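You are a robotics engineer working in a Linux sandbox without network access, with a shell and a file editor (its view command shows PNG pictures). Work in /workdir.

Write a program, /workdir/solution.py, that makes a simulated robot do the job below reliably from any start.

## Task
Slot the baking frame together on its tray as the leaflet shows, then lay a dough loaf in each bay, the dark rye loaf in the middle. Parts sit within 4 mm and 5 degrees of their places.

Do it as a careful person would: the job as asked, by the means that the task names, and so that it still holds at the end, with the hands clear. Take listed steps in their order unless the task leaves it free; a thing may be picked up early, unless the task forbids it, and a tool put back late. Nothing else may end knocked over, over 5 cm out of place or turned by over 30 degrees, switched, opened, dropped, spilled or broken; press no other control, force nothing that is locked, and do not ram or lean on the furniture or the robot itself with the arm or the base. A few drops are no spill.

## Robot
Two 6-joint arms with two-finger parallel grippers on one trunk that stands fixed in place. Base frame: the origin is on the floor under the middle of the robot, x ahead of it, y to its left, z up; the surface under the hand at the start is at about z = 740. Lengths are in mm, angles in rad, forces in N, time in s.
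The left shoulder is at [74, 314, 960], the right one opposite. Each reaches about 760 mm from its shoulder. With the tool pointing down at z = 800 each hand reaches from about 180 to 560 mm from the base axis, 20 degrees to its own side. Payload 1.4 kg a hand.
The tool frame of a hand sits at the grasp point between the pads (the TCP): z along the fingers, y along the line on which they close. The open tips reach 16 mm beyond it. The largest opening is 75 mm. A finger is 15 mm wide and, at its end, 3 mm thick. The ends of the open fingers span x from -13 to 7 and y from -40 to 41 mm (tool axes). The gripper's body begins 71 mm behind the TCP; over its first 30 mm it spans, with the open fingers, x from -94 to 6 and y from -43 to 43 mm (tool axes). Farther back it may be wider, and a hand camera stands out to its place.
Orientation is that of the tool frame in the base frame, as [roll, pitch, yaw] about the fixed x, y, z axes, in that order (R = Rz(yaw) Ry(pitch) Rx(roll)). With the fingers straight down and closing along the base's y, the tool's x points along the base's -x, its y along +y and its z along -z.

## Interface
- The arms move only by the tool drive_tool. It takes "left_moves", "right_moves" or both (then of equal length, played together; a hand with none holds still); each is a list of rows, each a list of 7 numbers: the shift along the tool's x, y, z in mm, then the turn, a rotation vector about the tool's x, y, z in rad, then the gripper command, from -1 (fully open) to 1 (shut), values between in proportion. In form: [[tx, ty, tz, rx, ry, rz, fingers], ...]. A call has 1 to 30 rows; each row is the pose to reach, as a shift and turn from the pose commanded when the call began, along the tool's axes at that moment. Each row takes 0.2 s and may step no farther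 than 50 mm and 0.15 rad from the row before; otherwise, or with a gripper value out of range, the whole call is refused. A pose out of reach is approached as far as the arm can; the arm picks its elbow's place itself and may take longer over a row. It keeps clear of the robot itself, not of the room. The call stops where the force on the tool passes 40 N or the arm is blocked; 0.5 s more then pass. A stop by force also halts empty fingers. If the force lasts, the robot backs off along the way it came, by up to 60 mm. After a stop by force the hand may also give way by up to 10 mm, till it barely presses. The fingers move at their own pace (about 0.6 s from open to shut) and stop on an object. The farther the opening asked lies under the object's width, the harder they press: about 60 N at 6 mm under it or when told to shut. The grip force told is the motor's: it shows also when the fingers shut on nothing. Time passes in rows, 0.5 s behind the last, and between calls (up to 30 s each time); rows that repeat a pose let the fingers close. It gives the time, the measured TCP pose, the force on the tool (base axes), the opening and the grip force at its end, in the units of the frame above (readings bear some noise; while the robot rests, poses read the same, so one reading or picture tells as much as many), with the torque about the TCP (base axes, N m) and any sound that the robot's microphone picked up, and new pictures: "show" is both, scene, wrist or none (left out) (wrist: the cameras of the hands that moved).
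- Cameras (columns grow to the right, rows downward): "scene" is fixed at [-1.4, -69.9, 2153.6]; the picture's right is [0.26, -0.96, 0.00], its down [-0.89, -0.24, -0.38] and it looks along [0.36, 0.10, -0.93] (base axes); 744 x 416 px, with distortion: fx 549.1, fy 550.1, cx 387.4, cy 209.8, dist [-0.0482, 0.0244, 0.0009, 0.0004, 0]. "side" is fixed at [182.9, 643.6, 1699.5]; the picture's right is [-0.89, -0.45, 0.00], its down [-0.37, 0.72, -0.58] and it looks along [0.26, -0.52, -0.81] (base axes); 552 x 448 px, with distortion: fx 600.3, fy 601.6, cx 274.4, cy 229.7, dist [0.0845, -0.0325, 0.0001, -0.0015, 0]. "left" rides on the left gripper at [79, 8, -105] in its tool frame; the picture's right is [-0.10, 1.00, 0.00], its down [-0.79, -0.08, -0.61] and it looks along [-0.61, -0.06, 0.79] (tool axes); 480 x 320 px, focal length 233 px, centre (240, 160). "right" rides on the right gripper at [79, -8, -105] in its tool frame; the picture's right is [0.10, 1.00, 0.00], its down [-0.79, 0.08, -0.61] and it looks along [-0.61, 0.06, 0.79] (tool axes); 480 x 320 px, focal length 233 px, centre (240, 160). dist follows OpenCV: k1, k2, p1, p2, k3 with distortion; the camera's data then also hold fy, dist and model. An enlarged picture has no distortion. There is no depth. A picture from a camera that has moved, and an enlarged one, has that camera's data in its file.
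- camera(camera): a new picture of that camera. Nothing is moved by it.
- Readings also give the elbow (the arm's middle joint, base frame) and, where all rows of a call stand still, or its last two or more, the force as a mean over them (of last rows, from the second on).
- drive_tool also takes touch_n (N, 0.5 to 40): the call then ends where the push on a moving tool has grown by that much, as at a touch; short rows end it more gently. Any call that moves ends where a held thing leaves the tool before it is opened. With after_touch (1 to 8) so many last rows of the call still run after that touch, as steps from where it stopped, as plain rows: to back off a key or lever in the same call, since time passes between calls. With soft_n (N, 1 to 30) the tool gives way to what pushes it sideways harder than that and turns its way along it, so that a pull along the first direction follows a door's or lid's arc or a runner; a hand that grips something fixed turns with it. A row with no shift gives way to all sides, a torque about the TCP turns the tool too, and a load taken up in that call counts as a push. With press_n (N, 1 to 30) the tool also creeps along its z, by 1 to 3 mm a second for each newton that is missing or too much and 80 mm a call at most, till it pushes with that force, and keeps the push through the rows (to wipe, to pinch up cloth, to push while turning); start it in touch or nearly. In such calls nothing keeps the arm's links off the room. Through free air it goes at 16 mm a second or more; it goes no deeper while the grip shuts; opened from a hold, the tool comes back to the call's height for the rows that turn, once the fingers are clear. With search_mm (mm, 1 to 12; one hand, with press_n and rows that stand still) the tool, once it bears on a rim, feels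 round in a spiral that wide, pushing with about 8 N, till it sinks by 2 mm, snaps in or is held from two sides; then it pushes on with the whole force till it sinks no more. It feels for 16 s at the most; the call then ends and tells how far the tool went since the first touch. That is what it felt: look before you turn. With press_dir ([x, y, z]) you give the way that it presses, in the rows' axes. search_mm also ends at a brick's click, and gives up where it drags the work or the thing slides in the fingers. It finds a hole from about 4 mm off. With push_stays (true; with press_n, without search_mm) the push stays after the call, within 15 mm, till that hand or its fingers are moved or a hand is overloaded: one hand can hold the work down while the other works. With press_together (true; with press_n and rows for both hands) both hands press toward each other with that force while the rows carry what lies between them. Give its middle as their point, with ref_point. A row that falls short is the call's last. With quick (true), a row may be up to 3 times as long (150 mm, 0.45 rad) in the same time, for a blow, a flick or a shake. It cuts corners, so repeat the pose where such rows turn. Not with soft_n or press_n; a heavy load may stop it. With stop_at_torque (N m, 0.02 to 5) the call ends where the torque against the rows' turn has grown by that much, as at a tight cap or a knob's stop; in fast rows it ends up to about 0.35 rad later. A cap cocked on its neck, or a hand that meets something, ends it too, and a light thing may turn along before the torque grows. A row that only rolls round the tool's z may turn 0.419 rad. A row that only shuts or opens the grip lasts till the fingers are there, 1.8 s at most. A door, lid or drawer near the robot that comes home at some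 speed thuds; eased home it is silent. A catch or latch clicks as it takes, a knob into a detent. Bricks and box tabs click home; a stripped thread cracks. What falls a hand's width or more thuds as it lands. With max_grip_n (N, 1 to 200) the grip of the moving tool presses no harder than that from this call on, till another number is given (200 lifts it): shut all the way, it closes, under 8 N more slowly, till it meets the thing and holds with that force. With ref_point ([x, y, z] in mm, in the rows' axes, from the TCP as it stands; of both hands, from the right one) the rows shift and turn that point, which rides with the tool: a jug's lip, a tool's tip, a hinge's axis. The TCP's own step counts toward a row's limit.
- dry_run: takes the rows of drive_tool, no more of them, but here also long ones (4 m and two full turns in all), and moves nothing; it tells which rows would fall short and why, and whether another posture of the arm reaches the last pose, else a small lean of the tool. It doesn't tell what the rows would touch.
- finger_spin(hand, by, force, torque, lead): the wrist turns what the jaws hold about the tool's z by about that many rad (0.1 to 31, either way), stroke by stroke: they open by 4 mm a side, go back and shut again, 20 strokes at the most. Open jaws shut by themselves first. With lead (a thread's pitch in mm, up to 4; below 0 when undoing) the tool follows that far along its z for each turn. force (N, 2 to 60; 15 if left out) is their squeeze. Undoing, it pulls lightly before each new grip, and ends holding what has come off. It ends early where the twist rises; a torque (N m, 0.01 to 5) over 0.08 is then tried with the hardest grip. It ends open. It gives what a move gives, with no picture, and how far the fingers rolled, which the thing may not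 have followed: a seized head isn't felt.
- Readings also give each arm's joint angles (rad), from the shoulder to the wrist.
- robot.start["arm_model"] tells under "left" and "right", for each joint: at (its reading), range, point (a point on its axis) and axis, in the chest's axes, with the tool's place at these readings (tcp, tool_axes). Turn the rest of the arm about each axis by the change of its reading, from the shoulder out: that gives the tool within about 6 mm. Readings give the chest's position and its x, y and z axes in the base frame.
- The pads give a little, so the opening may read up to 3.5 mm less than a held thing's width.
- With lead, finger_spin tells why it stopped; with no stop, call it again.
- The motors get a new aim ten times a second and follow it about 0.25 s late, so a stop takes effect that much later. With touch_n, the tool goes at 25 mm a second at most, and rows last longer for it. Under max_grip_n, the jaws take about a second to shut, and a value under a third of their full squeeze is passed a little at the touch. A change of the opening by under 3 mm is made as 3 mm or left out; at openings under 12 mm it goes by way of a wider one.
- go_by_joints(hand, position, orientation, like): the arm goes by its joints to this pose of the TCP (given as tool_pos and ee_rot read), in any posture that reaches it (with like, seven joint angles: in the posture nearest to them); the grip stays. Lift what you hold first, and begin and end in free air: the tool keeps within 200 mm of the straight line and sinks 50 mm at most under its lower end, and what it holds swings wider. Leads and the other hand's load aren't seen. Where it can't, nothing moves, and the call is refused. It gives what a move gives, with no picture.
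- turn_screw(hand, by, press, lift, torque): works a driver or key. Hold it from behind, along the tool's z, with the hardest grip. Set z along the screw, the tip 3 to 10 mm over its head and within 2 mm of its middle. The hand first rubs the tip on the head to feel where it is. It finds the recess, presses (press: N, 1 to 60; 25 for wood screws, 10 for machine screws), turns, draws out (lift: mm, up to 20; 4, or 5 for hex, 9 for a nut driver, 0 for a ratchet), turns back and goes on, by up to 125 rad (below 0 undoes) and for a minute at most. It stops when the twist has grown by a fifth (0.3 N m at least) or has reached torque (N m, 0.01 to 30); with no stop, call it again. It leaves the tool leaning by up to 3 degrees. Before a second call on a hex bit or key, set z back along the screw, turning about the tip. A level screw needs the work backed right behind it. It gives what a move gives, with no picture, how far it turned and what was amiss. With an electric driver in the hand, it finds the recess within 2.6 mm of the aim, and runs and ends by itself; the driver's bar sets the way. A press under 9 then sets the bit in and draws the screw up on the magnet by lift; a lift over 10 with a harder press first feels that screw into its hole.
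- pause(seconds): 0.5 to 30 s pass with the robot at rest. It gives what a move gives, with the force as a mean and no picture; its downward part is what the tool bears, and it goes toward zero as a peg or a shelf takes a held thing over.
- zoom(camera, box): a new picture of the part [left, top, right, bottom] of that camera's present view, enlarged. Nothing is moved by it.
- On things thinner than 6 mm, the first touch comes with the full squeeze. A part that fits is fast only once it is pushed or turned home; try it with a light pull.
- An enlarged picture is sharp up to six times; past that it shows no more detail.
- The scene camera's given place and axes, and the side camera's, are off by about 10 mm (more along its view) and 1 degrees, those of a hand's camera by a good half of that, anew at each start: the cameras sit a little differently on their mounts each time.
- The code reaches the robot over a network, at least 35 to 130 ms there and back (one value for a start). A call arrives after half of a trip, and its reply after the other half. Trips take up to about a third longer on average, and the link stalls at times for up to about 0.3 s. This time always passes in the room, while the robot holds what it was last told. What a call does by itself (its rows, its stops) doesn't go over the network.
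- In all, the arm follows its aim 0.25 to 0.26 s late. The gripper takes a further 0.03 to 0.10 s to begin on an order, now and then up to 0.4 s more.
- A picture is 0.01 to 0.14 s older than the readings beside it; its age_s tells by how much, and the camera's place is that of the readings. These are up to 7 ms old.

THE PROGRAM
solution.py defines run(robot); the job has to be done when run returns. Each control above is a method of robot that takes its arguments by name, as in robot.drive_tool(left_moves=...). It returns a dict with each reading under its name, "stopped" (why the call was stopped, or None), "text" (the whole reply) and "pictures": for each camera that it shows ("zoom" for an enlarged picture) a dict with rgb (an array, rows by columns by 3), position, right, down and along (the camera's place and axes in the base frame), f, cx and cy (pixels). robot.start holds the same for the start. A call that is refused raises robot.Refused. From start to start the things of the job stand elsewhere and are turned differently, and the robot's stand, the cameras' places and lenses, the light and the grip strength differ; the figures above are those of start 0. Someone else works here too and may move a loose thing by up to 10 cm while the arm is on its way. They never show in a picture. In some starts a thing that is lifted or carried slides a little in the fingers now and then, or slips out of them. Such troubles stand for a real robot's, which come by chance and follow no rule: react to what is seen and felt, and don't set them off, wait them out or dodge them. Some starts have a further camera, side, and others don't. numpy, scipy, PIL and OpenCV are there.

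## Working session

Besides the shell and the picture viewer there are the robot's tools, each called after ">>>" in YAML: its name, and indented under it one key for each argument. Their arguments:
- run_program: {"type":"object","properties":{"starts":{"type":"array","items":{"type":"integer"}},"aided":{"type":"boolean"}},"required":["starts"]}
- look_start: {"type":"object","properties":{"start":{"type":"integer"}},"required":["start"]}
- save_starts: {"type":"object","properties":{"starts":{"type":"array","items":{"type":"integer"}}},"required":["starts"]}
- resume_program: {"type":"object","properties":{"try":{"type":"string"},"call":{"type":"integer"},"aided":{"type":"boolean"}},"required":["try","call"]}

Start 0 reads:
time_s: 0.0
left_tool_pos: [283.8, 567.7, 951.7]
left_ee_rot: [3.131, 0.005, -3.13]
left_contact_force: [-0.7, -0.4, 0.1]
left_ft_torque: [0.06, -0.01, 0.03]
left_grip_width: 75.0
left_grip_force: 0.0
left_joint angles: [-0.784, 0.407, 0.0, 1.445, 1.278, 1.574, -0.771]
left_elbow: [147.9, 388.2, 1203.0]
right_tool_pos: [259.2, -76.2, 990.5]
right_ee_rot: [3.133, -0.005, -3.128]
right_contact_force: [-1.0, -0.3, -0.2]
right_ft_torque: [0.05, -0.03, 0.01]
right_grip_width: 75.0
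right_grip_force: 0.0
right_joint angles: [0.74, 0.223, 0.0, 1.536, 1.381, 1.56, 0.726]
right_elbow: [118.0, -247.0, 1217.0]
chest position: [0.1, 0.0, 960.0]
chest axes: [[1.0, 0.0004, 0.0], [-0.0004, 1.0, 0.0], [0.0, 0.0, 1.0]]
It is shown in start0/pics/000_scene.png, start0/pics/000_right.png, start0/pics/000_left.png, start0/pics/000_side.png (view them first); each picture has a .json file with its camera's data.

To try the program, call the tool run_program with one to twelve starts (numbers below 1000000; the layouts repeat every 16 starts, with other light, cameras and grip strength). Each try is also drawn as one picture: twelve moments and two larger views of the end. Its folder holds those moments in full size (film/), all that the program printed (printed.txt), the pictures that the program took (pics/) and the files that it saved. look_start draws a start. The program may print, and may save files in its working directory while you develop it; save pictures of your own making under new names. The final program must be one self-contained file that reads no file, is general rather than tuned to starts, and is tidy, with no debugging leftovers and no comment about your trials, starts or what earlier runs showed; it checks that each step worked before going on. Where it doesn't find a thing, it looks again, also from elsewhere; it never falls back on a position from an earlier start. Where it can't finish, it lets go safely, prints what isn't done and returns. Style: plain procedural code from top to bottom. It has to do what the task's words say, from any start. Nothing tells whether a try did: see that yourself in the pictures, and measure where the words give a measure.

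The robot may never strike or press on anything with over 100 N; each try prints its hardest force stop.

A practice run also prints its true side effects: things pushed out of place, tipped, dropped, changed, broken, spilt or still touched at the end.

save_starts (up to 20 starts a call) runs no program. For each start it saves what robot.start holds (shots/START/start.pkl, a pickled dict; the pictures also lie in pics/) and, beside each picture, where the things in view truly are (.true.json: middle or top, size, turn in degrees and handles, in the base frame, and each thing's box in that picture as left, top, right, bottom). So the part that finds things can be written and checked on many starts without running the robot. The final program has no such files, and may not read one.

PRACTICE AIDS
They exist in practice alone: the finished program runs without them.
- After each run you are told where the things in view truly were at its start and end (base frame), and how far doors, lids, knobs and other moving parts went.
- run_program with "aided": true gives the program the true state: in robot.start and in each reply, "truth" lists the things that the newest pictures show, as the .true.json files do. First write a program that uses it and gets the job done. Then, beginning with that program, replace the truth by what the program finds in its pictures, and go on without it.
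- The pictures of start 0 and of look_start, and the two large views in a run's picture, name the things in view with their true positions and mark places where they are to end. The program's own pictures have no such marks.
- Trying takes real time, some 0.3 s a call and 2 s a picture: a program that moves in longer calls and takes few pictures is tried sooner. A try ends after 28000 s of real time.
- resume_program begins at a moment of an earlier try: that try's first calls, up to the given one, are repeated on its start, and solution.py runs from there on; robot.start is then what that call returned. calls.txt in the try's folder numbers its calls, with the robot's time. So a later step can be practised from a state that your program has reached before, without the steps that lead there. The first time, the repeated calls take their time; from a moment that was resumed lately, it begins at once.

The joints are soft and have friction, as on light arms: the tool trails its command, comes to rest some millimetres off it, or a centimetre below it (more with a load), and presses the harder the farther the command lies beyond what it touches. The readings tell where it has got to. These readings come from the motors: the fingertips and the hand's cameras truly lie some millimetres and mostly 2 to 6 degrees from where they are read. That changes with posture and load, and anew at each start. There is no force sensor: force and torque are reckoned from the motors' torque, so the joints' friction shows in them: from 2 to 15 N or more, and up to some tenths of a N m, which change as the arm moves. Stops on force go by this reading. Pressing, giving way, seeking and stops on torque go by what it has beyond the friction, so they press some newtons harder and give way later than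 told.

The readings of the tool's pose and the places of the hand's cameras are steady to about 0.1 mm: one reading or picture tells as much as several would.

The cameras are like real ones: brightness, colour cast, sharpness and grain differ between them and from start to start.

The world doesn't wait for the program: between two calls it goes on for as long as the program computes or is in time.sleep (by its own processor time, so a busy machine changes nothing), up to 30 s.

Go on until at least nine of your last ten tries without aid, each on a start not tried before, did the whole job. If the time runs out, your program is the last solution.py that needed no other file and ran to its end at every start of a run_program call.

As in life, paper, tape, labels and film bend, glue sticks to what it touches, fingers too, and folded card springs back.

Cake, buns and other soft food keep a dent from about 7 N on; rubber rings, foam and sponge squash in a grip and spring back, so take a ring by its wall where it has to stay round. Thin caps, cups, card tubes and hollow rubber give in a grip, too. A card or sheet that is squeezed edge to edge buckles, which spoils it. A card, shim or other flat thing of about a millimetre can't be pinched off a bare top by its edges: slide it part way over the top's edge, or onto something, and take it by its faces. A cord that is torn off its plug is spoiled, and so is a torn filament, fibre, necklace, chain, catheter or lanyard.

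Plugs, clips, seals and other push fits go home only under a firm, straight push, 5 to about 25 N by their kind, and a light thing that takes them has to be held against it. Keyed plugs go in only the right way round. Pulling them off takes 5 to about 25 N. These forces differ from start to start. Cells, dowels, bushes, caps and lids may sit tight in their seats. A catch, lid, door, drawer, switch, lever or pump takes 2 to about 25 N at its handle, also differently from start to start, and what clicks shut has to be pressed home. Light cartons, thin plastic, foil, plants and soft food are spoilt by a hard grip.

```bash
cd /workdir; ls -laR . | head -50; for f in start0/pics/*.json; do echo $f; cat $f; echo; done; nproc; python3 -V
```

```text
.:
total 16
drwxr-xr-x  4 agent agent 4096 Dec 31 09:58 .
drwxr-xr-x 22 root  root  4096 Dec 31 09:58 ..
drwxr-xr-x  2 agent agent 4096 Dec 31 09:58 pics
drwxr-xr-x  3 agent agent 4096 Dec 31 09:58 start0

./pics:
total 8
drwxr-xr-x 2 agent agent 4096 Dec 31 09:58 .
drwxr-xr-x 4 agent agent 4096 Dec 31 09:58 ..

./start0:
total 12
drwxr-xr-x 3 agent agent 4096 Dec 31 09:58 .
drwxr-xr-x 4 agent agent 4096 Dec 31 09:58 ..
drwxr-xr-x 2 agent agent 4096 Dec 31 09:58 pics

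./start0/pics:
total 1224
drwxr-xr-x 2 agent agent   4096 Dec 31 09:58 .
drwxr-xr-x 3 agent agent   4096 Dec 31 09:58 ..
-rw-r--r-- 1 agent agent    196 Jan  1  1970 000_left.json
-rw-r--r-- 1 agent agent 214537 Jan  1  1970 000_left.png
-rw-r--r-- 1 agent agent    195 Jan  1  1970 000_right.json
-rw-r--r-- 1 agent agent 212520 Jan  1  1970 000_right.png
-rw-r--r-- 1 agent agent    272 Jan  1  1970 000_scene.json
-rw-r--r-- 1 agent agent 438250 Jan  1  1970 000_scene.png
-rw-r--r-- 1 agent agent    275 Jan  1  1970 000_side.json
-rw-r--r-- 1 agent agent 359327 Jan  1  1970 000_side.png
start0/pics/000_left.json
{"position": [202.8, 573.7, 1056.5], "right": [0.0843, 0.9964, 0.0118], "down": [0.785, -0.0737, 0.6152], "along": [0.6138, -0.0426, -0.7883], "f": 232.6, "cx": 240.0, "cy": 160.0, "age_s": 0.027}
start0/pics/000_right.json
{"position": [181.0, -86.1, 1095.6], "right": [-0.111, 0.9937, 0.0111], "down": [0.7897, 0.0815, 0.6081], "along": [0.6034, 0.0762, -0.7938], "f": 232.6, "cx": 240.0, "cy": 160.0, "age_s": 0.044}
start0/pics/000_scene.json
{"position": [-1.4, -69.9, 2153.6], "right": [0.2622, -0.965, 0.0], "down": [-0.8933, -0.2428, -0.3782], "along": [0.3649, 0.0992, -0.9257], "f": 549.1, "cx": 387.4, "cy": 209.8, "fy": 550.1, "dist": [-0.0482, 0.0244, 0.0009, 0.0004, 0], "model": "radial", "age_s": 0.051}
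start0/pics/000_side.json
{"position": [182.9, 643.6, 1699.5], "right": [-0.8906, -0.4548, 0.0], "down": [-0.3699, 0.7243, -0.5819], "along": [0.2646, -0.5182, -0.8133], "f": 600.3, "cx": 274.4, "cy": 229.7, "fy": 601.6, "dist": [0.0845, -0.0325, 0.0001, -0.0015, 0], "model": "radial", "age_s": 0.03}
2
Python 3.13.15
```

View /workdir/start0/pics/000_scene.png

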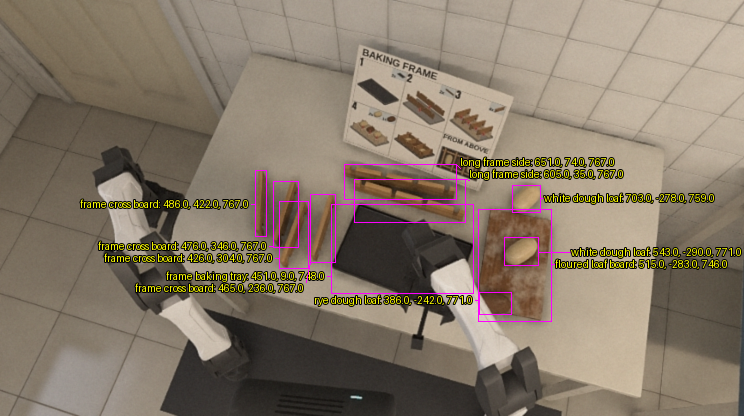

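View /workdir/start0/pics/000_right.png

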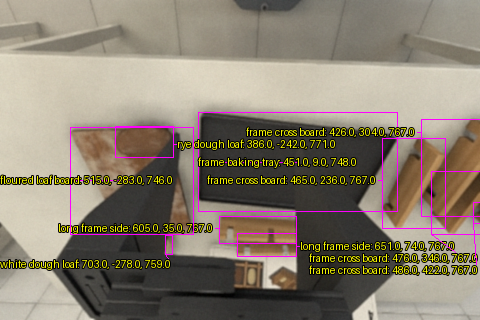

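View /workdir/start0/pics/000_left.png

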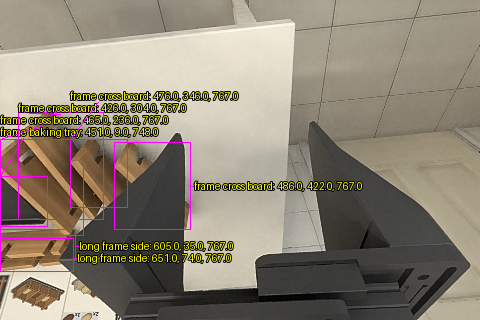

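View /workdir/start0/pics/000_side.png

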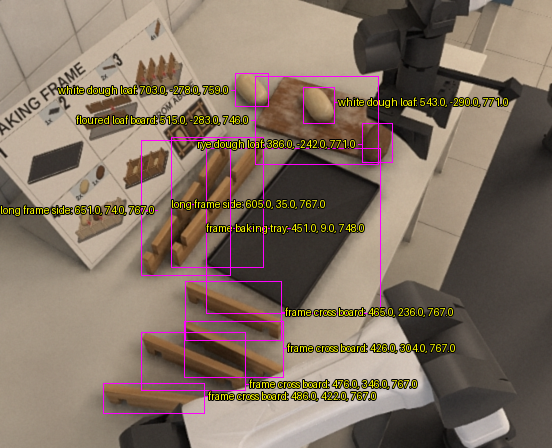

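>>> save_starts:
  starts: [0,1,2,3,4,5,6,7,8,9,10,11,12,13,14,15]

```text
shots/0: start.pkl, pics/000_scene.true.json, pics/000_right.true.json, pics/000_left.true.json, pics/000_side.true.json
shots/1: start.pkl, pics/000_scene.true.json, pics/000_right.true.json, pics/000_left.true.json, pics/000_side.true.json
shots/2: start.pkl, pics/000_scene.true.json, pics/000_right.true.json, pics/000_left.true.json, pics/000_side.true.json
shots/3: start.pkl, pics/000_scene.true.json, pics/000_right.true.json, pics/000_left.true.json, pics/000_side.true.json
shots/4: start.pkl, pics/000_scene.true.json, pics/000_right.true.json, pics/000_left.true.json, pics/000_side.true.json
shots/5: start.pkl, pics/000_scene.true.json, pics/000_right.true.json, pics/000_left.true.json, pics/000_side.true.json
shots/6: start.pkl, pics/000_scene.true.json, pics/000_right.true.json, pics/000_left.true.json, pics/000_side.true.json
shots/7: start.pkl, pics/000_scene.true.json, pics/000_right.true.json, pics/000_left.true.json, pics/000_side.true.json
shots/8: start.pkl, pics/000_scene.true.json, pics/000_right.true.json, pics/000_left.true.json, pics/000_side.true.json
shots/9: start.pkl, pics/000_scene.true.json, pics/000_right.true.json, pics/000_left.true.json, pics/000_side.true.json
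shots/10: start.pkl, pics/000_scene.true.json, pics/000_right.true.json, pics/000_left.true.json, pics/000_side.true.json
shots/11: start.pkl, pics/000_scene.true.json, pics/000_right.true.json, pics/000_left.true.json, pics/000_side.true.json
shots/12: start.pkl, pics/000_scene.true.json, pics/000_right.true.json, pics/000_left.true.json, pics/000_side.true.json
shots/13: start.pkl, pics/000_scene.true.json, pics/000_right.true.json, pics/000_left.true.json, pics/000_side.true.json
shots/14: start.pkl, pics/000_scene.true.json, pics/000_right.true.json, pics/000_left.true.json, pics/000_side.true.json
shots/15: start.pkl, pics/000_scene.true.json, pics/000_right.true.json, pics/000_left.true.json, pics/000_side.true.json
```

>>> look_start:
  start: 1

```text
time_s: 0.0
left_tool_pos: [355.3, 174.8, 953.7]
left_ee_rot: [3.133, 0.009, 3.133]
left_contact_force: [-0.6, 0.8, -0.3]
left_ft_torque: [0.01, -0.01, -0.02]
left_grip_width: 75.0
left_grip_force: 0.0
left_joint angles: [0.36, 0.342, 0.0, 1.527, 1.267, 1.581, 0.351]
left_elbow: [162.0, 262.0, 1209.0]
right_tool_pos: [353.0, -174.4, 952.4]
right_ee_rot: [3.134, -0.005, -3.134]
right_contact_force: [0.3, 0.0, 0.5]
right_ft_torque: [0.03, -0.02, 0.02]
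right_grip_width: 75.0
right_grip_force: 0.0
right_joint angles: [0.354, 0.342, 0.0, 1.534, 1.269, 1.562, 0.347]
right_elbow: [161.9, -261.9, 1209.0]
chest position: [-0.0, -0.0, 960.0]
chest axes: [[1.0, 0.0, 0.0], [0.0, 1.0, 0.0], [0.0, 0.0, 1.0]]
pictures: runs/002_start1/pics/000_scene.png, runs/002_start1/pics/000_right.png, runs/002_start1/pics/000_left.png, runs/002_start1/pics/000_side.png
```

```bash
cd /workdir; ls shots/0 shots/0/pics; cat shots/0/pics/000_scene.true.json; echo; python3 -c "
import pickle,pprint
d=pickle.load(open('shots/0/start.pkl','rb'))
for k,v in d.items():
    if k!='pictures': print(k, pprint.pformat(v,width=200))
for k,v in d['pictures'].items(): print(k,{a:(b if a!='rgb' else b.shape) for a,b in v.items()})
"; pip list 2>/dev/null
```

```text
shots/0:
pics
start.pkl

shots/0/pics:
000_left.json
000_left.png
000_left.true.json
000_right.json
000_right.png
000_right.true.json
000_scene.json
000_scene.png
000_scene.true.json
000_side.json
000_side.png
000_side.true.json
{"time_s": 0.0, "things": [{"name": "frame baking tray", "centre": [451.0, 9.0, 748.0], "size": [334.0, 197.0, 16.0], "yaw": -95.0, "tilt": 0, "foot_top_z": [740.0, 756.0], "box": [331, 204, 473, 293]}, {"name": "long frame side", "centre": [605.0, 35.0, 767.0], "size": [312.0, 12.0, 55.0], "yaw": -92.0, "tilt": 0, "foot_top_z": [740.0, 795.0], "box": [354, 179, 465, 222]}, {"name": "long frame side", "centre": [651.0, 74.0, 767.0], "size": [312.0, 12.0, 55.0], "yaw": -88.0, "tilt": 0, "foot_top_z": [740.0, 795.0], "box": [344, 164, 456, 199]}, {"name": "frame cross board", "centre": [465.0, 236.0, 767.0], "size": [175.0, 12.0, 55.0], "yaw": 2.0, "tilt": 0, "foot_top_z": [740.0, 795.0], "box": [310, 194, 335, 262]}, {"name": "frame cross board", "centre": [426.0, 304.0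, 767.0], "size": [175.0, 12.0, 55.0], "yaw": 0.0, "tilt": 0, "foot_top_z": [740.0, 795.0], "box": [279, 201, 308, 268]}, {"name": "frame cross board", "centre": [476.0, 346.0, 767.0], "size": [175.0, 12.0, 55.0], "yaw": 4.0, "tilt": 0, "foot_top_z": [740.0, 795.0], "box": [273, 181, 298, 247]}, {"name": "frame cross board", "centre": [486.0, 422.0, 767.0], "size": [175.0, 12.0, 55.0], "yaw": 18.0, "tilt": 0, "foot_top_z": [740.0, 795.0], "box": [255, 170, 266, 236]}, {"name": "rye dough loaf", "centre": [386.0, -242.0, 771.0], "size": [98.0, 52.0, 38.0], "yaw": -83.0, "tilt": 0, "foot_top_z": [752.0, 790.0], "box": [479, 292, 511, 314]}, {"name": "white dough loaf", "centre": [543.0, -290.0, 771.0], "size": [98.0, 52.0, 38.0], "yaw": 139.0, "tilt": 0, "foot_top_z": [752.0, 790.0], "box": [504, 237, 538, 265]}, {"name": "white dough loaf", "centre": [703.0, -278.0, 759.0], "size": [98.0, 52.0, 38.0], "yaw": 150.0, "tilt": 0, "foot_top_z": [740.0, 778.0], "box": [512, 185, 540, 212]}, {"name": "floured loaf board", "centre": [515.0, -283.0, 746.0], "size": [170.0, 280.0, 12.0], "yaw": -86.0, "tilt": 0, "foot_top_z": [740.0, 752.0], "box": [478, 209, 551, 321]}]}
stopped None
text ('time_s: 0.0\n'
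 'left_tool_pos: [283.8, 567.7, 951.7]\n'
 'left_ee_rot: [3.131, 0.005, -3.13]\n'
 'left_contact_force: [-0.7, -0.4, 0.1]\n'
 'left_ft_torque: [0.06, -0.01, 0.03]\n'
 'left_grip_width: 75.0\n'
 'left_grip_force: 0.0\n'
 'left_joint angles: [-0.784, 0.407, 0.0, 1.445, 1.278, 1.574, -0.771]\n'
 'left_elbow: [147.9, 388.2, 1203.0]\n'
 'right_tool_pos: [259.2, -76.2, 990.5]\n'
 'right_ee_rot: [3.133, -0.005, -3.128]\n'
 'right_contact_force: [-1.0, -0.3, -0.2]\n'
 'right_ft_torque: [0.05, -0.03, 0.01]\n'
 'right_grip_width: 75.0\n'
 'right_grip_force: 0.0\n'
 'right_joint angles: [0.74, 0.223, 0.0, 1.536, 1.381, 1.56, 0.726]\n'
 'right_elbow: [118.0, -247.0, 1217.0]\n'
 'chest position: [0.1, 0.0, 960.0]\n'
 'chest axes: [[1.0, 0.0004, 0.0], [-0.0004, 1.0, 0.0], [0.0, 0.0, 1.0]]')
time_s 0.0
left_tool_pos [283.8, 567.7, 951.7]
left_ee_rot [3.131, 0.005, -3.13]
left_contact_force [-0.7, -0.4, 0.1]
left_ft_torque [0.06, -0.01, 0.03]
left_grip_width 75.0
left_grip_force 0.0
left_joint angles [-0.784, 0.407, 0.0, 1.445, 1.278, 1.574, -0.771]
left_elbow [147.9, 388.2, 1203.0]
right_tool_pos [259.2, -76.2, 990.5]
right_ee_rot [3.133, -0.005, -3.128]
right_contact_force [-1.0, -0.3, -0.2]
right_ft_torque [0.05, -0.03, 0.01]
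right_grip_width 75.0
right_grip_force 0.0
right_joint angles [0.74, 0.223, 0.0, 1.536, 1.381, 1.56, 0.726]
right_elbow [118.0, -247.0, 1217.0]
chest position [0.1, 0.0, 960.0]
chest axes [[1.0, 0.0004, 0.0], [-0.0004, 1.0, 0.0], [0.0, 0.0, 1.0]]
arm_model {'left': {'at': [-0.78418, 0.40614, 0.0, 1.44583, 1.27845, 1.57429, -0.77161],
          'axis': [[0.0, 0.0, -1.0], [-0.7063, 0.7079, 0.0], [0.0, 0.0, 0.0], [-0.7063, 0.7079, 0.0], [-0.7063, 0.7079, 0.0], [0.7079, 0.7063, 0.0111], [-0.0054, -0.0103, 0.9999]],
          'point': [[60.0, 300.0, -40.9], [74.2, 314.1, 0.0], [74.2, 314.1, 0.0], [148.0, 387.8, 242.5], [326.4, 565.8, 232.2], [355.0, 594.3, 158.6], [327.2, 566.8, 122.9]],
          'range': [[-2.58309, 3.01942], [-1.53589, 2.05949], [0.0, 0.0], [0.03491, 3.05433], [-1.53589, 1.53589], [0.03491, 3.10669], [-2.05949, 2.05949]],
          'slides': [False, False, False, False, False, False, False],
          'tcp': [283.9, 567.6, -8.4],
          'tool_axes': [[-0.9999, -0.0126, -0.0055], [-0.0126, 0.9999, 0.0103], [0.0054, 0.0103, -0.9999]]},
 'right': {'at': [0.73932, 0.2234, 0.0, 1.53589, 1.38056, 1.5598, 0.72658],
           'axis': [[0.0, 0.0, 1.0], [-0.6738, 0.7389, 0.0], [0.0, 0.0, 0.0], [-0.6738, 0.7389, 0.0], [-0.6738, 0.7389, 0.0], [-0.7389, -0.6738, -0.0018], [-0.0061, 0.0093, -0.9999]],
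           'point': [[60.0, -300.0, -40.9], [74.8, -286.5, 0.0], [74.8, -286.5, 0.0], [118.0, -247.1, 257.4], [304.1, -77.4, 270.5], [333.4, -50.7, 196.6], [304.0, -77.0, 161.2]],
           'range': [[-2.58309, 3.01942], [-1.53589, 2.05949], [0.0, 0.0], [0.03491, 3.05433], [-1.53589, 1.53589], [0.03491, 3.10669], [-2.05949, 2.05949]],
           'slides': [False, False, False, False, False, False, False],
           'tcp': [259.2, -76.3, 30.5],
           'tool_axes': [[-0.9999, -0.0128, 0.006], [-0.0127, 0.9999, 0.0094], [-0.0061, 0.0093, -0.9999]]}}
scene {'position': array([-1.4000e+00, -6.9900e+01,  2.1536e+03]), 'right': array([ 0.2622, -0.965 ,  0.    ]), 'down': array([-0.8933, -0.2428, -0.3782]), 'along': array([ 0.3649,  0.0992, -0.9257]), 'f': 549.1, 'cx': 387.4, 'cy': 209.8, 'fy': 550.1, 'dist': array([-0.0482,  0.0244,  0.0009,  0.0004,  0.    ]), 'model': 'radial', 'age_s': 0.051, 'rgb': (416, 744, 3)}
right {'position': array([ 181. ,  -86.1, 1095.6]), 'right': array([-0.111 ,  0.9937,  0.0111]), 'down': array([0.7897, 0.0815, 0.6081]), 'along': array([ 0.6034,  0.0762, -0.7938]), 'f': 232.6, 'cx': 240.0, 'cy': 160.0, 'age_s': 0.044, 'rgb': (320, 480, 3)}
left {'position': array([ 202.8,  573.7, 1056.5]), 'right': array([0.0843, 0.9964, 0.0118]), 'down': array([ 0.785 , -0.0737,  0.6152]), 'along': array([ 0.6138, -0.0426, -0.7883]), 'f': 232.6, 'cx': 240.0, 'cy': 160.0, 'age_s': 0.027, 'rgb': (320, 480, 3)}
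side {'position': array([ 182.9,  643.6, 1699.5]), 'right': array([-0.8906, -0.4548,  0.    ]), 'down': array([-0.3699,  0.7243, -0.5819]), 'along': array([ 0.2646, -0.5182, -0.8133]), 'f': 600.3, 'cx': 274.4, 'cy': 229.7, 'fy': 601.6, 'dist': array([ 0.0845, -0.0325,  0.0001, -0.0015,  0.    ]), 'model': 'radial', 'age_s': 0.03, 'rgb': (448, 552, 3)}
```

View /workdir/runs/002_start1/pics/000_scene.png

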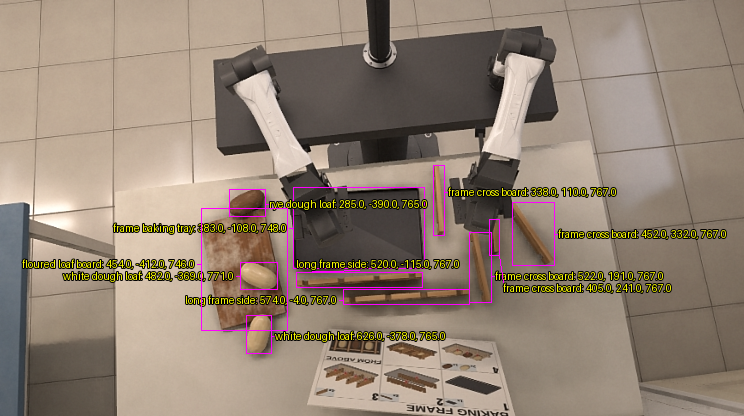

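```bash
cd /workdir; mkdir -p dev v; cat > dev/summ.py <<'E'
import pickle,json,glob,numpy as np,cv2,sys
for s in range(16):
    d=pickle.load(open(f'shots/{s}/start.pkl','rb'))
    print('==',s, list(d['pictures']), d['left_tool_pos'],d['right_tool_pos'],d['left_ee_rot'],d['chest position'])
    for c in ('scene','side'):
        if c in d['pictures']:
            p=d['pictures'][c]; print('  ',c,p['position'],p['along'],p['f'],p['rgb'].shape,p.get('model'))
    print('   hand', d['pictures']['left']['f'],d['pictures']['left']['rgb'].shape, d['pictures']['right']['f'])
    t=json.load(open(f'shots/{s}/pics/000_scene.true.json'))
    for x in t['things']: print('     ',x['name'],x['centre'],x['size'],x['yaw'],x['tilt'],x['foot_top_z'], {k:v for k,v in x.items() if k not in ('name','centre','size','yaw','tilt','foot_top_z','box')})
for g in range(4):
    ims=[cv2.imread(f'shots/{s}/pics/000_scene.png') for s in range(4*g,4*g+4)]
    ims=[cv2.resize(i,(744,416)) for i in ims]
    cv2.imwrite(f'v/sc{g}.png',np.vstack([np.hstack(ims[:2]),np.hstack(ims[2:])]))
E
python3 dev/summ.py
```

```text
== 0 ['scene', 'right', 'left', 'side'] [283.8, 567.7, 951.7] [259.2, -76.2, 990.5] [3.131, 0.005, -3.13] [0.1, 0.0, 960.0]
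   scene [-1.4000e+00 -6.9900e+01  2.1536e+03] [ 0.3649  0.0992 -0.9257] 549.1 (416, 744, 3) radial
   side [ 182.9  643.6 1699.5] [ 0.2646 -0.5182 -0.8133] 600.3 (448, 552, 3) radial
   hand 232.6 (320, 480, 3) 232.6
      frame baking tray [451.0, 9.0, 748.0] [334.0, 197.0, 16.0] -95.0 0 [740.0, 756.0] {}
      long frame side [605.0, 35.0, 767.0] [312.0, 12.0, 55.0] -92.0 0 [740.0, 795.0] {}
      long frame side [651.0, 74.0, 767.0] [312.0, 12.0, 55.0] -88.0 0 [740.0, 795.0] {}
      frame cross board [465.0, 236.0, 767.0] [175.0, 12.0, 55.0] 2.0 0 [740.0, 795.0] {}
      frame cross board [426.0, 304.0, 767.0] [175.0, 12.0, 55.0] 0.0 0 [740.0, 795.0] {}
      frame cross board [476.0, 346.0, 767.0] [175.0, 12.0, 55.0] 4.0 0 [740.0, 795.0] {}
      frame cross board [486.0, 422.0, 767.0] [175.0, 12.0, 55.0] 18.0 0 [740.0, 795.0] {}
      rye dough loaf [386.0, -242.0, 771.0] [98.0, 52.0, 38.0] -83.0 0 [752.0, 790.0] {}
      white dough loaf [543.0, -290.0, 771.0] [98.0, 52.0, 38.0] 139.0 0 [752.0, 790.0] {}
      white dough loaf [703.0, -278.0, 759.0] [98.0, 52.0, 38.0] 150.0 0 [740.0, 778.0] {}
      floured loaf board [515.0, -283.0, 746.0] [170.0, 280.0, 12.0] -86.0 0 [740.0, 752.0] {}
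== 1 ['scene', 'right', 'left', 'side'] [355.3, 174.8, 953.7] [353.0, -174.4, 952.4] [3.133, 0.009, 3.133] [-0.0, -0.0, 960.0]
   scene [ 660.8  -48.6 2169.2] [-0.1903  0.0218 -0.9815] 549.1 (416, 744, 3) radial
   side [ 226.6  685.  1953.3] [ 0.1417 -0.495  -0.8573] 600.3 (448, 552, 3) radial
   hand 232.6 (320, 480, 3) 232.6
      frame baking tray [383.0, -108.0, 748.0] [334.0, 197.0, 16.0] 87.0 0 [740.0, 756.0] {}
      long frame side [520.0, -115.0, 767.0] [312.0, 12.0, 55.0] -93.0 0 [740.0, 795.0] {}
      long frame side [574.0, -4.0, 767.0] [312.0, 12.0, 55.0] -92.0 0 [740.0, 795.0] {}
      frame cross board [338.0, 110.0, 767.0] [175.0, 12.0, 55.0] -3.0 0 [740.0, 795.0] {}
      frame cross board [522.0, 191.0, 767.0] [175.0, 12.0, 55.0] 3.0 0 [740.0, 795.0] {}
      frame cross board [405.0, 241.0, 767.0] [175.0, 12.0, 55.0] -4.0 0 [740.0, 795.0] {}
      frame cross board [452.0, 332.0, 767.0] [175.0, 12.0, 55.0] 26.0 0 [740.0, 795.0] {}
      rye dough loaf [285.0, -390.0, 765.0] [98.0, 52.0, 38.0] 112.0 16 [736.0, 793.0] {}
      white dough loaf [482.0, -369.0, 771.0] [98.0, 52.0, 38.0] -120.0 0 [752.0, 790.0] {}
      white dough loaf [626.0, -378.0, 765.0] [98.0, 52.0, 38.0] 159.0 10 [737.0, 793.0] {}
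      floured loaf board [454.0, -412.0, 746.0] [170.0, 280.0, 12.0] -82.0 0 [740.0, 752.0] {}
== 2 ['scene', 'right', 'left', 'side'] [352.5, 174.6, 951.1] [281.9, -438.7, 998.1] [3.131, -0.009, 3.131] [0.1, -0.1, 959.9]
   scene [ 135.3  108.  2155.8] [ 0.2247 -0.0898 -0.9703] 549.1 (416, 744, 3) radial
   side [ 820.  -651.3 1482.1] [-0.4049  0.5739 -0.7118] 397.0 (448, 552, 3) radial
   hand 232.6 (320, 480, 3) 232.6
      frame baking tray [434.0, 6.0, 748.0] [334.0, 197.0, 16.0] -87.0 0 [740.0, 756.0] {}
      long frame side [586.0, -40.0, 767.0] [312.0, 12.0, 55.0] -96.0 0 [740.0, 795.0] {}
      long frame side [665.0, -44.0, 767.0] [312.0, 12.0, 55.0] -77.0 0 [740.0, 795.0] {}
      frame cross board [525.0, 231.0, 767.0] [175.0, 12.0, 55.0] -11.0 0 [740.0, 795.0] {}
      frame cross board [493.0, 283.0, 767.0] [175.0, 12.0, 55.0] 6.0 0 [740.0, 795.0] {}
      frame cross board [489.0, 346.0, 767.0] [175.0, 12.0, 55.0] -7.0 0 [740.0, 795.0] {}
      frame cross board [490.0, 427.0, 767.0] [175.0, 12.0, 55.0] -22.0 0 [740.0, 795.0] {}
      rye dough loaf [411.0, -290.0, 771.0] [98.0, 52.0, 38.0] 58.0 0 [752.0, 790.0] {}
      white dough loaf [530.0, -312.0, 771.0] [98.0, 52.0, 38.0] -92.0 0 [752.0, 790.0] {}
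      white dough loaf [712.0, -313.0, 759.0] [98.0, 52.0, 38.0] 133.0 0 [740.0, 778.0] {}
      floured loaf board [530.0, -312.0, 746.0] [170.0, 280.0, 12.0] -87.0 0 [740.0, 752.0] {}
== 3 ['scene', 'right', 'left', 'side'] [281.6, 437.9, 996.9] [356.4, -166.4, 951.5] [3.131, -0.003, -3.131] [-0.1, 0.0, 959.9]
   scene [ 105.4 -146.  1826.7] [ 0.2607  0.1344 -0.956 ] 456.4 (416, 744, 3) radial
   side [ 796.1 -727.3 1489.3] [-0.3932  0.6007 -0.6961] 465.2 (448, 552, 3) radial
   hand 232.6 (320, 480, 3) 232.6
      frame baking tray [378.0, -137.0, 748.0] [334.0, 197.0, 16.0] -82.0 0 [740.0, 756.0] {}
      long frame side [543.0, -104.0, 767.0] [312.0, 12.0, 55.0] -87.0 0 [740.0, 795.0] {}
      long frame side [610.0, -64.0, 767.0] [312.0, 12.0, 55.0] -82.0 0 [740.0, 795.0] {}
      frame cross board [481.0, 87.0, 767.0] [175.0, 12.0, 55.0] 6.0 0 [740.0, 795.0] {}
      frame cross board [409.0, 145.0, 767.0] [175.0, 12.0, 55.0] 4.0 0 [740.0, 795.0] {}
      frame cross board [413.0, 195.0, 767.0] [175.0, 12.0, 55.0] 5.0 0 [740.0, 795.0] {}
      frame cross board [522.0, 265.0, 767.0] [175.0, 12.0, 55.0] -22.0 0 [740.0, 795.0] {}
      rye dough loaf [297.0, -505.0, 767.0] [98.0, 52.0, 38.0] 124.0 18 [735.0, 799.0] {}
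      white dough loaf [416.0, -407.0, 771.0] [98.0, 52.0, 38.0] 71.0 0 [752.0, 790.0] {}
      white dough loaf [594.0, -387.0, 768.0] [98.0, 52.0, 38.0] -34.0 16 [735.0, 802.0] {}
      floured loaf board [446.0, -435.0, 746.0] [170.0, 280.0, 12.0] -84.0 0 [740.0, 752.0] {}
== 4 ['scene', 'right', 'left', 'side'] [331.8, 211.1, 952.4] [397.7, -297.7, 949.6] [-3.131, -0.003, 3.133] [-0.1, -0.1, 960.0]
   scene [ -38.  -107.7 1773.9] [ 0.3718  0.1044 -0.9224] 549.1 (416, 744, 3) radial
   side [ 664.6 -515.1 1617.9] [-0.3603  0.4563 -0.8136] 410.9 (448, 552, 3) radial
   hand 232.6 (320, 480, 3) 232.6
      frame baking tray [310.0, -40.0, 748.0] [334.0, 197.0, 16.0] 86.0 0 [740.0, 756.0] {}
      long frame side [450.0, 12.0, 767.0] [312.0, 12.0, 55.0] -92.0 0 [740.0, 795.0] {}
      long frame side [488.0, 128.0, 767.0] [312.0, 12.0, 55.0] -89.0 0 [740.0, 795.0] {}
      frame cross board [250.0, 223.0, 767.0] [175.0, 12.0, 55.0] 7.0 0 [740.0, 795.0] {}
      frame cross board [350.0, 295.0, 767.0] [175.0, 12.0, 55.0] 0.0 0 [740.0, 795.0] {}
      frame cross board [372.0, 331.0, 767.0] [175.0, 12.0, 55.0] 2.0 0 [740.0, 795.0] {}
      frame cross board [419.0, 402.0, 767.0] [175.0, 12.0, 55.0] -20.0 0 [740.0, 795.0] {}
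      rye dough loaf [249.0, -459.0, 766.0] [98.0, 52.0, 38.0] 13.0 26 [736.0, 796.0] {}
      white dough loaf [354.0, -340.0, 771.0] [98.0, 52.0, 38.0] -85.0 0 [752.0, 790.0] {}
      white dough loaf [466.0, -346.0, 771.0] [98.0, 52.0, 38.0] 139.0 0 [752.0, 790.0] {}
      floured loaf board [354.0, -340.0, 746.0] [170.0, 280.0, 12.0] -80.0 0 [740.0, 752.0] {}
      baking frame leaflet [640.0, 24.0, 873.0] [420.0, 193.0, 265.0] -87.0 0 [740.0, 1005.0] {}
== 5 ['scene', 'right', 'left', 'side'] [315.4, 532.0, 952.5] [311.8, -111.1, 952.0] [3.128, 0.003, -3.129] [0.2, 0.0, 960.1]
   scene [ 183.5 -136.6 1812.5] [ 0.2181  0.1859 -0.958 ] 406.0 (416, 744, 3) radial
   side [ 750.   681.8 1534.2] [-0.3324 -0.6068 -0.722 ] 571.2 (448, 552, 3) radial
   hand 232.6 (320, 480, 3) 232.6
      frame baking tray [415.0, -20.0, 748.0] [334.0, 197.0, 16.0] -88.0 0 [740.0, 756.0] {}
      long frame side [549.0, -43.0, 767.0] [312.0, 12.0, 55.0] -87.0 0 [740.0, 795.0] {}
      long frame side [629.0, -21.0, 767.0] [312.0, 12.0, 55.0] -95.0 0 [740.0, 795.0] {}
      frame cross board [447.0, 189.0, 767.0] [175.0, 12.0, 55.0] 6.0 0 [740.0, 795.0] {}
      frame cross board [392.0, 237.0, 767.0] [175.0, 12.0, 55.0] 6.0 0 [740.0, 795.0] {}
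      frame cross board [350.0, 284.0, 767.0] [175.0, 12.0, 55.0] -6.0 0 [740.0, 795.0] {}
      frame cross board [588.0, 318.0, 767.0] [175.0, 12.0, 55.0] 6.0 0 [740.0, 795.0] {}
      rye dough loaf [273.0, -378.0, 771.0] [98.0, 52.0, 38.0] -68.0 0 [752.0, 790.0] {}
      white dough loaf [367.0, -387.0, 771.0] [98.0, 52.0, 38.0] -60.0 0 [752.0, 790.0] {}
      white dough loaf [538.0, -321.0, 771.0] [98.0, 52.0, 38.0] 61.0 0 [752.0, 790.0] {}
      floured loaf board [408.0, -358.0, 746.0] [170.0, 280.0, 12.0] -72.0 0 [740.0, 752.0] {}
== 6 ['scene', 'right', 'left', 'side'] [334.1, 509.5, 953.0] [301.4, -140.8, 1007.1] [3.137, 0.007, -3.126] [-0.1, 0.1, 960.0]
   scene [ 259.5 -301.3 1843.6] [ 0.1837  0.206  -0.9612] 385.8 (416, 744, 3) radial
   side [ 282.  -854.6 1414.7] [ 0.2092  0.7382 -0.6414] 416.7 (448, 552, 3) radial
   hand 232.6 (320, 480, 3) 232.6
      frame baking tray [464.0, -71.0, 748.0] [334.0, 197.0, 16.0] -90.0 0 [740.0, 756.0] {}
      long frame side [609.0, -122.0, 767.0] [312.0, 12.0, 55.0] -91.0 0 [740.0, 795.0] {}
      long frame side [647.0, -77.0, 767.0] [312.0, 12.0, 55.0] -91.0 0 [740.0, 795.0] {}
      frame cross board [428.0, 139.0, 767.0] [175.0, 12.0, 55.0] 1.0 0 [740.0, 795.0] {}
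      frame cross board [537.0, 195.0, 767.0] [175.0, 12.0, 55.0] 1.0 0 [740.0, 795.0] {}
      frame cross board [544.0, 252.0, 767.0] [175.0, 12.0, 55.0] 5.0 0 [740.0, 795.0] {}
      frame cross board [533.0, 313.0, 767.0] [175.0, 12.0, 55.0] 13.0 0 [740.0, 795.0] {}
      rye dough loaf [354.0, -498.0, 771.0] [98.0, 52.0, 38.0] 105.0 0 [752.0, 790.0] {}
      white dough loaf [469.0, -427.0, 771.0] [98.0, 52.0, 38.0] -77.0 0 [752.0, 790.0] {}
      white dough loaf [635.0, -387.0, 759.0] [98.0, 52.0, 38.0] -76.0 0 [740.0, 778.0] {}
      floured loaf board [469.0, -427.0, 746.0] [170.0, 280.0, 12.0] -72.0 0 [740.0, 752.0] {}
== 7 ['scene', 'right', 'left', 'side'] [256.3, 474.3, 1001.3] [267.6, -451.5, 984.4] [3.131, -0.007, -3.131] [-0.1, -0.1, 960.0]
   scene [ 209.9  266.1 1838.2] [ 0.2008 -0.2534 -0.9463] 437.6 (416, 744, 3) radial
   side [-508.5 -682.9 2226.5] [ 0.5309  0.3297 -0.7807] 600.3 (448, 552, 3) radial
   hand 232.6 (320, 480, 3) 232.6
      frame baking tray [373.0, -34.0, 748.0] [334.0, 197.0, 16.0] 99.0 0 [740.0, 756.0] {}
      long frame side [548.0, -29.0, 767.0] [312.0, 12.0, 55.0] -89.0 0 [740.0, 795.0] {}
      long frame side [592.0, 8.0, 767.0] [312.0, 12.0, 55.0] -90.0 0 [740.0, 795.0] {}
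      frame cross board [472.0, 167.0, 767.0] [175.0, 12.0, 55.0] 0.0 0 [740.0, 795.0] {}
      frame cross board [504.0, 218.0, 767.0] [175.0, 12.0, 55.0] -1.0 0 [740.0, 795.0] {}
      frame cross board [455.0, 285.0, 767.0] [175.0, 12.0, 55.0] 3.0 0 [740.0, 795.0] {}
      frame cross board [408.0, 352.0, 767.0] [175.0, 12.0, 55.0] -21.0 0 [740.0, 795.0] {}
      rye dough loaf [313.0, -433.0, 765.0] [98.0, 52.0, 38.0] -123.0 13 [736.0, 793.0] {}
      white dough loaf [486.0, -382.0, 771.0] [98.0, 52.0, 38.0] -95.0 0 [752.0, 790.0] {}
      white dough loaf [582.0, -447.0, 771.0] [98.0, 52.0, 38.0] -79.0 0 [752.0, 790.0] {}
      floured loaf board [486.0, -382.0, 746.0] [170.0, 280.0, 12.0] -90.0 0 [740.0, 752.0] {}
== 8 ['scene', 'right', 'left', 'side'] [324.4, 228.3, 984.8] [268.5, -50.0, 951.4] [3.136, 0.003, 3.135] [-0.0, 0.1, 960.2]
   scene [ 159.4  273.9 1826.1] [ 0.2091 -0.0919 -0.9736] 395.3 (416, 744, 3) radial
   side [  40.1 -658.4 1956.9] [ 0.3034  0.4813 -0.8224] 600.3 (448, 552, 3) radial
   hand 232.6 (320, 480, 3) 232.6
      frame baking tray [410.0, 50.0, 748.0] [334.0, 197.0, 16.0] -90.0 0 [740.0, 756.0] {}
      long frame side [549.0, 40.0, 767.0] [312.0, 12.0, 55.0] -89.0 0 [740.0, 795.0] {}
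      long frame side [584.0, 86.0, 767.0] [312.0, 12.0, 55.0] -91.0 0 [740.0, 795.0] {}
      frame cross board [386.0, 294.0, 767.0] [175.0, 12.0, 55.0] 2.0 0 [740.0, 795.0] {}
      frame cross board [495.0, 340.0, 767.0] [175.0, 12.0, 55.0] 3.0 0 [740.0, 795.0] {}
      frame cross board [413.0, 379.0, 767.0] [175.0, 12.0, 55.0] 0.0 0 [740.0, 795.0] {}
      frame cross board [356.0, 475.0, 767.0] [175.0, 12.0, 55.0] 10.0 0 [740.0, 795.0] {}
      rye dough loaf [258.0, -139.0, 759.0] [98.0, 52.0, 38.0] 81.0 0 [740.0, 778.0] {}
      white dough loaf [470.0, -231.0, 771.0] [98.0, 52.0, 38.0] 62.0 0 [752.0, 790.0] {}
      white dough loaf [576.0, -321.0, 771.0] [98.0, 52.0, 38.0] 127.0 0 [752.0, 790.0] {}
      floured loaf board [461.0, -301.0, 746.0] [170.0, 280.0, 12.0] -95.0 0 [740.0, 752.0] {}
== 9 ['scene', 'right', 'left', 'side'] [223.9, 507.6, 1021.0] [323.6, -83.4, 951.3] [3.133, -0.005, -3.128] [-0.0, 0.1, 960.0]
   scene [ 318.9   36.  1863. ] [ 0.1687  0.1147 -0.979 ] 549.1 (416, 744, 3) radial
   side [ 885.6  708.1 1530.3] [-0.4679 -0.5454 -0.6954] 433.8 (448, 552, 3) radial
   hand 232.6 (320, 480, 3) 232.6
      frame baking tray [492.0, 57.0, 748.0] [334.0, 197.0, 16.0] -101.0 0 [740.0, 756.0] {}
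      long frame side [659.0, 72.0, 767.0] [312.0, 12.0, 55.0] -90.0 0 [740.0, 795.0] {}
      long frame side [704.0, 71.0, 767.0] [312.0, 12.0, 55.0] -92.0 0 [740.0, 795.0] {}
      frame cross board [480.0, 270.0, 767.0] [175.0, 12.0, 55.0] 0.0 0 [740.0, 795.0] {}
      frame cross board [557.0, 330.0, 767.0] [175.0, 12.0, 55.0] -13.0 0 [740.0, 795.0] {}
      frame cross board [550.0, 382.0, 767.0] [175.0, 12.0, 55.0] 3.0 0 [740.0, 795.0] {}
      frame cross board [469.0, 433.0, 767.0] [175.0, 12.0, 55.0] 9.0 0 [740.0, 795.0] {}
      rye dough loaf [433.0, -232.0, 771.0] [98.0, 52.0, 38.0] -126.0 0 [752.0, 790.0] {}
      white dough loaf [661.0, -195.0, 771.0] [98.0, 52.0, 38.0] 7.0 0 [752.0, 790.0] {}
      white dough loaf [680.0, -320.0, 771.0] [98.0, 52.0, 38.0] 17.0 0 [752.0, 790.0] {}
      floured loaf board [559.0, -260.0, 746.0] [170.0, 280.0, 12.0] -98.0 0 [740.0, 752.0] {}
== 10 ['scene', 'right', 'left', 'side'] [356.9, 168.7, 951.7] [316.8, -96.7, 951.6] [-3.136, 0.0, 3.136] [0.1, -0.1, 960.0]
   scene [ 634.1  283.9 2163.2] [-0.1944 -0.1634 -0.9672] 549.1 (416, 744, 3) radial
   side [-637.3 -965.4 1922.5] [ 0.5906  0.5451 -0.5951] 600.3 (448, 552, 3) radial
   hand 232.6 (320, 480, 3) 232.6
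      frame baking tray [369.0, -30.0, 748.0] [334.0, 197.0, 16.0] -88.0 0 [740.0, 756.0] {}
      long frame side [499.0, -71.0, 767.0] [312.0, 12.0, 55.0] -90.0 0 [740.0, 795.0] {}
      long frame side [539.0, -8.0, 767.0] [312.0, 12.0, 55.0] -86.0 0 [740.0, 795.0] {}
      frame cross board [426.0, 176.0, 767.0] [175.0, 12.0, 55.0] -1.0 0 [740.0, 795.0] {}
      frame cross board [383.0, 236.0, 767.0] [175.0, 12.0, 55.0] -2.0 0 [740.0, 795.0] {}
      frame cross board [316.0, 285.0, 767.0] [175.0, 12.0, 55.0] 2.0 0 [740.0, 795.0] {}
      frame cross board [398.0, 368.0, 767.0] [175.0, 12.0, 55.0] 19.0 0 [740.0, 795.0] {}
      rye dough loaf [286.0, -309.0, 771.0] [98.0, 52.0, 38.0] 141.0 0 [752.0, 790.0] {}
      white dough loaf [419.0, -330.0, 771.0] [98.0, 52.0, 38.0] 13.0 0 [752.0, 790.0] {}
      white dough loaf [482.0, -445.0, 771.0] [98.0, 52.0, 38.0] 102.0 0 [752.0, 790.0] {}
      floured loaf board [398.0, -379.0, 746.0] [170.0, 280.0, 12.0] -88.0 0 [740.0, 752.0] {}
      baking frame leaflet [713.0, -117.0, 873.0] [420.0, 193.0, 265.0] -103.0 0 [740.0, 1005.0] {}
== 11 ['scene', 'right', 'left', 'side'] [296.2, 157.9, 985.5] [304.3, -133.9, 997.5] [3.136, 0.011, 3.135] [0.1, 0.2, 960.0]
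   scene [ 183.4 -201.2 1843.9] [ 0.0491  0.1409 -0.9888] 394.2 (416, 744, 3) radial
   side [  -17.4 -1441.   1797.2] [ 0.1891  0.7926 -0.5797] 600.3 (448, 552, 3) radial
   hand 232.6 (320, 480, 3) 232.6
      frame baking tray [307.0, -78.0, 748.0] [334.0, 197.0, 16.0] -93.0 0 [740.0, 756.0] {}
      long frame side [473.0, -95.0, 767.0] [312.0, 12.0, 55.0] -81.0 0 [740.0, 795.0] {}
      long frame side [543.0, -47.0, 767.0] [312.0, 12.0, 55.0] -89.0 0 [740.0, 795.0] {}
      frame cross board [304.0, 168.0, 767.0] [175.0, 12.0, 55.0] 15.0 0 [740.0, 795.0] {}
      frame cross board [365.0, 231.0, 767.0] [175.0, 12.0, 55.0] -9.0 0 [740.0, 795.0] {}
      frame cross board [341.0, 297.0, 767.0] [175.0, 12.0, 55.0] -2.0 0 [740.0, 795.0] {}
      frame cross board [279.0, 385.0, 767.0] [175.0, 12.0, 55.0] 37.0 0 [740.0, 795.0] {}
      rye dough loaf [162.0, -447.0, 759.0] [98.0, 52.0, 38.0] 2.0 6 [735.0, 783.0] {}
      white dough loaf [309.0, -290.0, 766.0] [98.0, 52.0, 38.0] -174.0 24 [737.0, 794.0] {}
      white dough loaf [447.0, -437.0, 771.0] [98.0, 52.0, 38.0] 55.0 0 [752.0, 790.0] {}
      floured loaf board [344.0, -388.0, 746.0] [170.0, 280.0, 12.0] -83.0 0 [740.0, 752.0] {}
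== 12 ['scene', 'right', 'left', 'side'] [266.0, 458.6, 1005.3] [293.7, -157.4, 1019.9] [3.135, -0.016, -3.13] [-0.1, -0.0, 960.0]
   scene [ 587.    49.6 1899.1] [-0.1086 -0.0688 -0.9917] 529.1 (416, 744, 3) radial
   side [ 187.9 -717.1 1565.7] [ 0.3246  0.5629 -0.7601] 451.5 (448, 552, 3) radial
   hand 232.6 (320, 480, 3) 232.6
      frame baking tray [478.0, -84.0, 748.0] [334.0, 197.0, 16.0] -97.0 0 [740.0, 756.0] {}
      long frame side [646.0, -115.0, 767.0] [312.0, 12.0, 55.0] -95.0 0 [740.0, 795.0] {}
      long frame side [690.0, -92.0, 767.0] [312.0, 12.0, 55.0] -90.0 0 [740.0, 795.0] {}
      frame cross board [544.0, 129.0, 767.0] [175.0, 12.0, 55.0] -2.0 0 [740.0, 795.0] {}
      frame cross board [565.0, 178.0, 767.0] [175.0, 12.0, 55.0] 2.0 0 [740.0, 795.0] {}
      frame cross board [604.0, 248.0, 767.0] [175.0, 12.0, 55.0] -5.0 0 [740.0, 795.0] {}
      frame cross board [513.0, 339.0, 767.0] [175.0, 12.0, 55.0] 25.0 0 [740.0, 795.0] {}
      rye dough loaf [392.0, -478.0, 765.0] [98.0, 52.0, 38.0] -80.0 24 [736.0, 794.0] {}
      white dough loaf [456.0, -341.0, 771.0] [98.0, 52.0, 38.0] -77.0 0 [752.0, 790.0] {}
      white dough loaf [694.0, -362.0, 767.0] [98.0, 52.0, 38.0] -107.0 19 [735.0, 798.0] {}
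      floured loaf board [541.0, -398.0, 746.0] [170.0, 280.0, 12.0] -84.0 0 [740.0, 752.0] {}
== 13 ['scene', 'right', 'left', 'side'] [306.0, 135.1, 987.3] [304.3, -134.1, 952.9] [3.14, 0.012, 3.129] [-0.1, -0.0, 960.0]
   scene [ 715.2  183.9 2119.1] [-0.2658 -0.1556 -0.9514] 549.1 (416, 744, 3) radial
   side [-529.5 -939.8 2043.1] [ 0.5288  0.4771 -0.702 ] 600.3 (448, 552, 3) radial
   hand 232.6 (320, 480, 3) 232.6
      frame baking tray [314.0, -106.0, 748.0] [334.0, 197.0, 16.0] -87.0 0 [740.0, 756.0] {}
      long frame side [473.0, -71.0, 767.0] [312.0, 12.0, 55.0] -97.0 0 [740.0, 795.0] {}
      long frame side [580.0, -114.0, 767.0] [312.0, 12.0, 55.0] -80.0 0 [740.0, 795.0] {}
      frame cross board [348.0, 122.0, 767.0] [175.0, 12.0, 55.0] -9.0 0 [740.0, 795.0] {}
      frame cross board [401.0, 187.0, 767.0] [175.0, 12.0, 55.0] -7.0 0 [740.0, 795.0] {}
      frame cross board [436.0, 245.0, 767.0] [175.0, 12.0, 55.0] -1.0 0 [740.0, 795.0] {}
      frame cross board [364.0, 318.0, 767.0] [175.0, 12.0, 55.0] -19.0 0 [740.0, 795.0] {}
      rye dough loaf [259.0, -450.0, 766.0] [98.0, 52.0, 38.0] -11.0 10 [738.0, 793.0] {}
      white dough loaf [222.0, -350.0, 759.0] [98.0, 52.0, 38.0] -87.0 0 [740.0, 778.0] {}
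      white dough loaf [526.0, -433.0, 771.0] [98.0, 52.0, 38.0] 142.0 0 [752.0, 790.0] {}
      floured loaf board [435.0, -460.0, 746.0] [170.0, 280.0, 12.0] -109.0 0 [740.0, 752.0] {}
== 14 ['scene', 'right', 'left', 'side'] [338.4, 200.9, 951.3] [260.4, -71.2, 987.4] [-3.131, -0.003, 3.133] [-0.2, 0.1, 960.0]
   scene [ 133.5  101.3 2134.1] [ 0.2562 -0.0218 -0.9664] 549.1 (416, 744, 3) radial
   side [ 231.5  778.3 1399.6] [ 0.219  -0.7071 -0.6723] 517.1 (448, 552, 3) radial
   hand 232.6 (320, 480, 3) 232.6
      frame baking tray [424.0, 68.0, 748.0] [334.0, 197.0, 16.0] -82.0 0 [740.0, 756.0] {}
      long frame side [594.0, 77.0, 767.0] [312.0, 12.0, 55.0] -93.0 0 [740.0, 795.0] {}
      long frame side [671.0, 54.0, 767.0] [312.0, 12.0, 55.0] -81.0 0 [740.0, 795.0] {}
      frame cross board [577.0, 282.0, 767.0] [175.0, 12.0, 55.0] 1.0 0 [740.0, 795.0] {}
      frame cross board [543.0, 340.0, 767.0] [175.0, 12.0, 55.0] -8.0 0 [740.0, 795.0] {}
      frame cross board [463.0, 396.0, 767.0] [175.0, 12.0, 55.0] -1.0 0 [740.0, 795.0] {}
      frame cross board [518.0, 471.0, 767.0] [175.0, 12.0, 55.0] 10.0 0 [740.0, 795.0] {}
      rye dough loaf [369.0, -354.0, 771.0] [98.0, 52.0, 38.0] 107.0 0 [752.0, 790.0] {}
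      white dough loaf [454.0, -293.0, 771.0] [98.0, 52.0, 38.0] -96.0 0 [752.0, 790.0] {}
      white dough loaf [615.0, -287.0, 766.0] [98.0, 52.0, 38.0] -131.0 14 [736.0, 797.0] {}
      floured loaf board [454.0, -293.0, 746.0] [170.0, 280.0, 12.0] -91.0 0 [740.0, 752.0] {}
== 15 ['scene', 'right', 'left', 'side'] [273.4, 454.0, 993.4] [296.9, -150.2, 996.0] [3.137, -0.007, -3.131] [-0.1, 0.1, 960.0]
   scene [ 164.    90.5 1816.2] [ 0.3155 -0.0169 -0.9488] 548.4 (416, 744, 3) radial
   side [ 175.8  690.  1984.6] [ 0.2083 -0.5132 -0.8326] 600.3 (448, 552, 3) radial
   hand 232.6 (320, 480, 3) 232.6
      frame baking tray [430.0, -109.0, 748.0] [334.0, 197.0, 16.0] 73.0 0 [740.0, 756.0] {}
      long frame side [597.0, -112.0, 767.0] [312.0, 12.0, 55.0] -90.0 0 [740.0, 795.0] {}
      long frame side [649.0, -72.0, 767.0] [312.0, 12.0, 55.0] -94.0 0 [740.0, 795.0] {}
      frame cross board [508.0, 132.0, 767.0] [175.0, 12.0, 55.0] 3.0 0 [740.0, 795.0] {}
      frame cross board [495.0, 188.0, 767.0] [175.0, 12.0, 55.0] -9.0 0 [740.0, 795.0] {}
      frame cross board [511.0, 250.0, 767.0] [175.0, 12.0, 55.0] -7.0 0 [740.0, 795.0] {}
      frame cross board [512.0, 322.0, 767.0] [175.0, 12.0, 55.0] 7.0 0 [740.0, 795.0] {}
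      rye dough loaf [314.0, -384.0, 759.0] [98.0, 52.0, 38.0] -92.0 0 [740.0, 778.0] {}
      white dough loaf [577.0, -395.0, 771.0] [98.0, 52.0, 38.0] 114.0 0 [752.0, 790.0] {}
      white dough loaf [691.0, -371.0, 759.0] [98.0, 52.0, 38.0] 166.0 0 [740.0, 778.0] {}
      floured loaf board [508.0, -417.0, 746.0] [170.0, 280.0, 12.0] -82.0 0 [740.0, 752.0] {}
```

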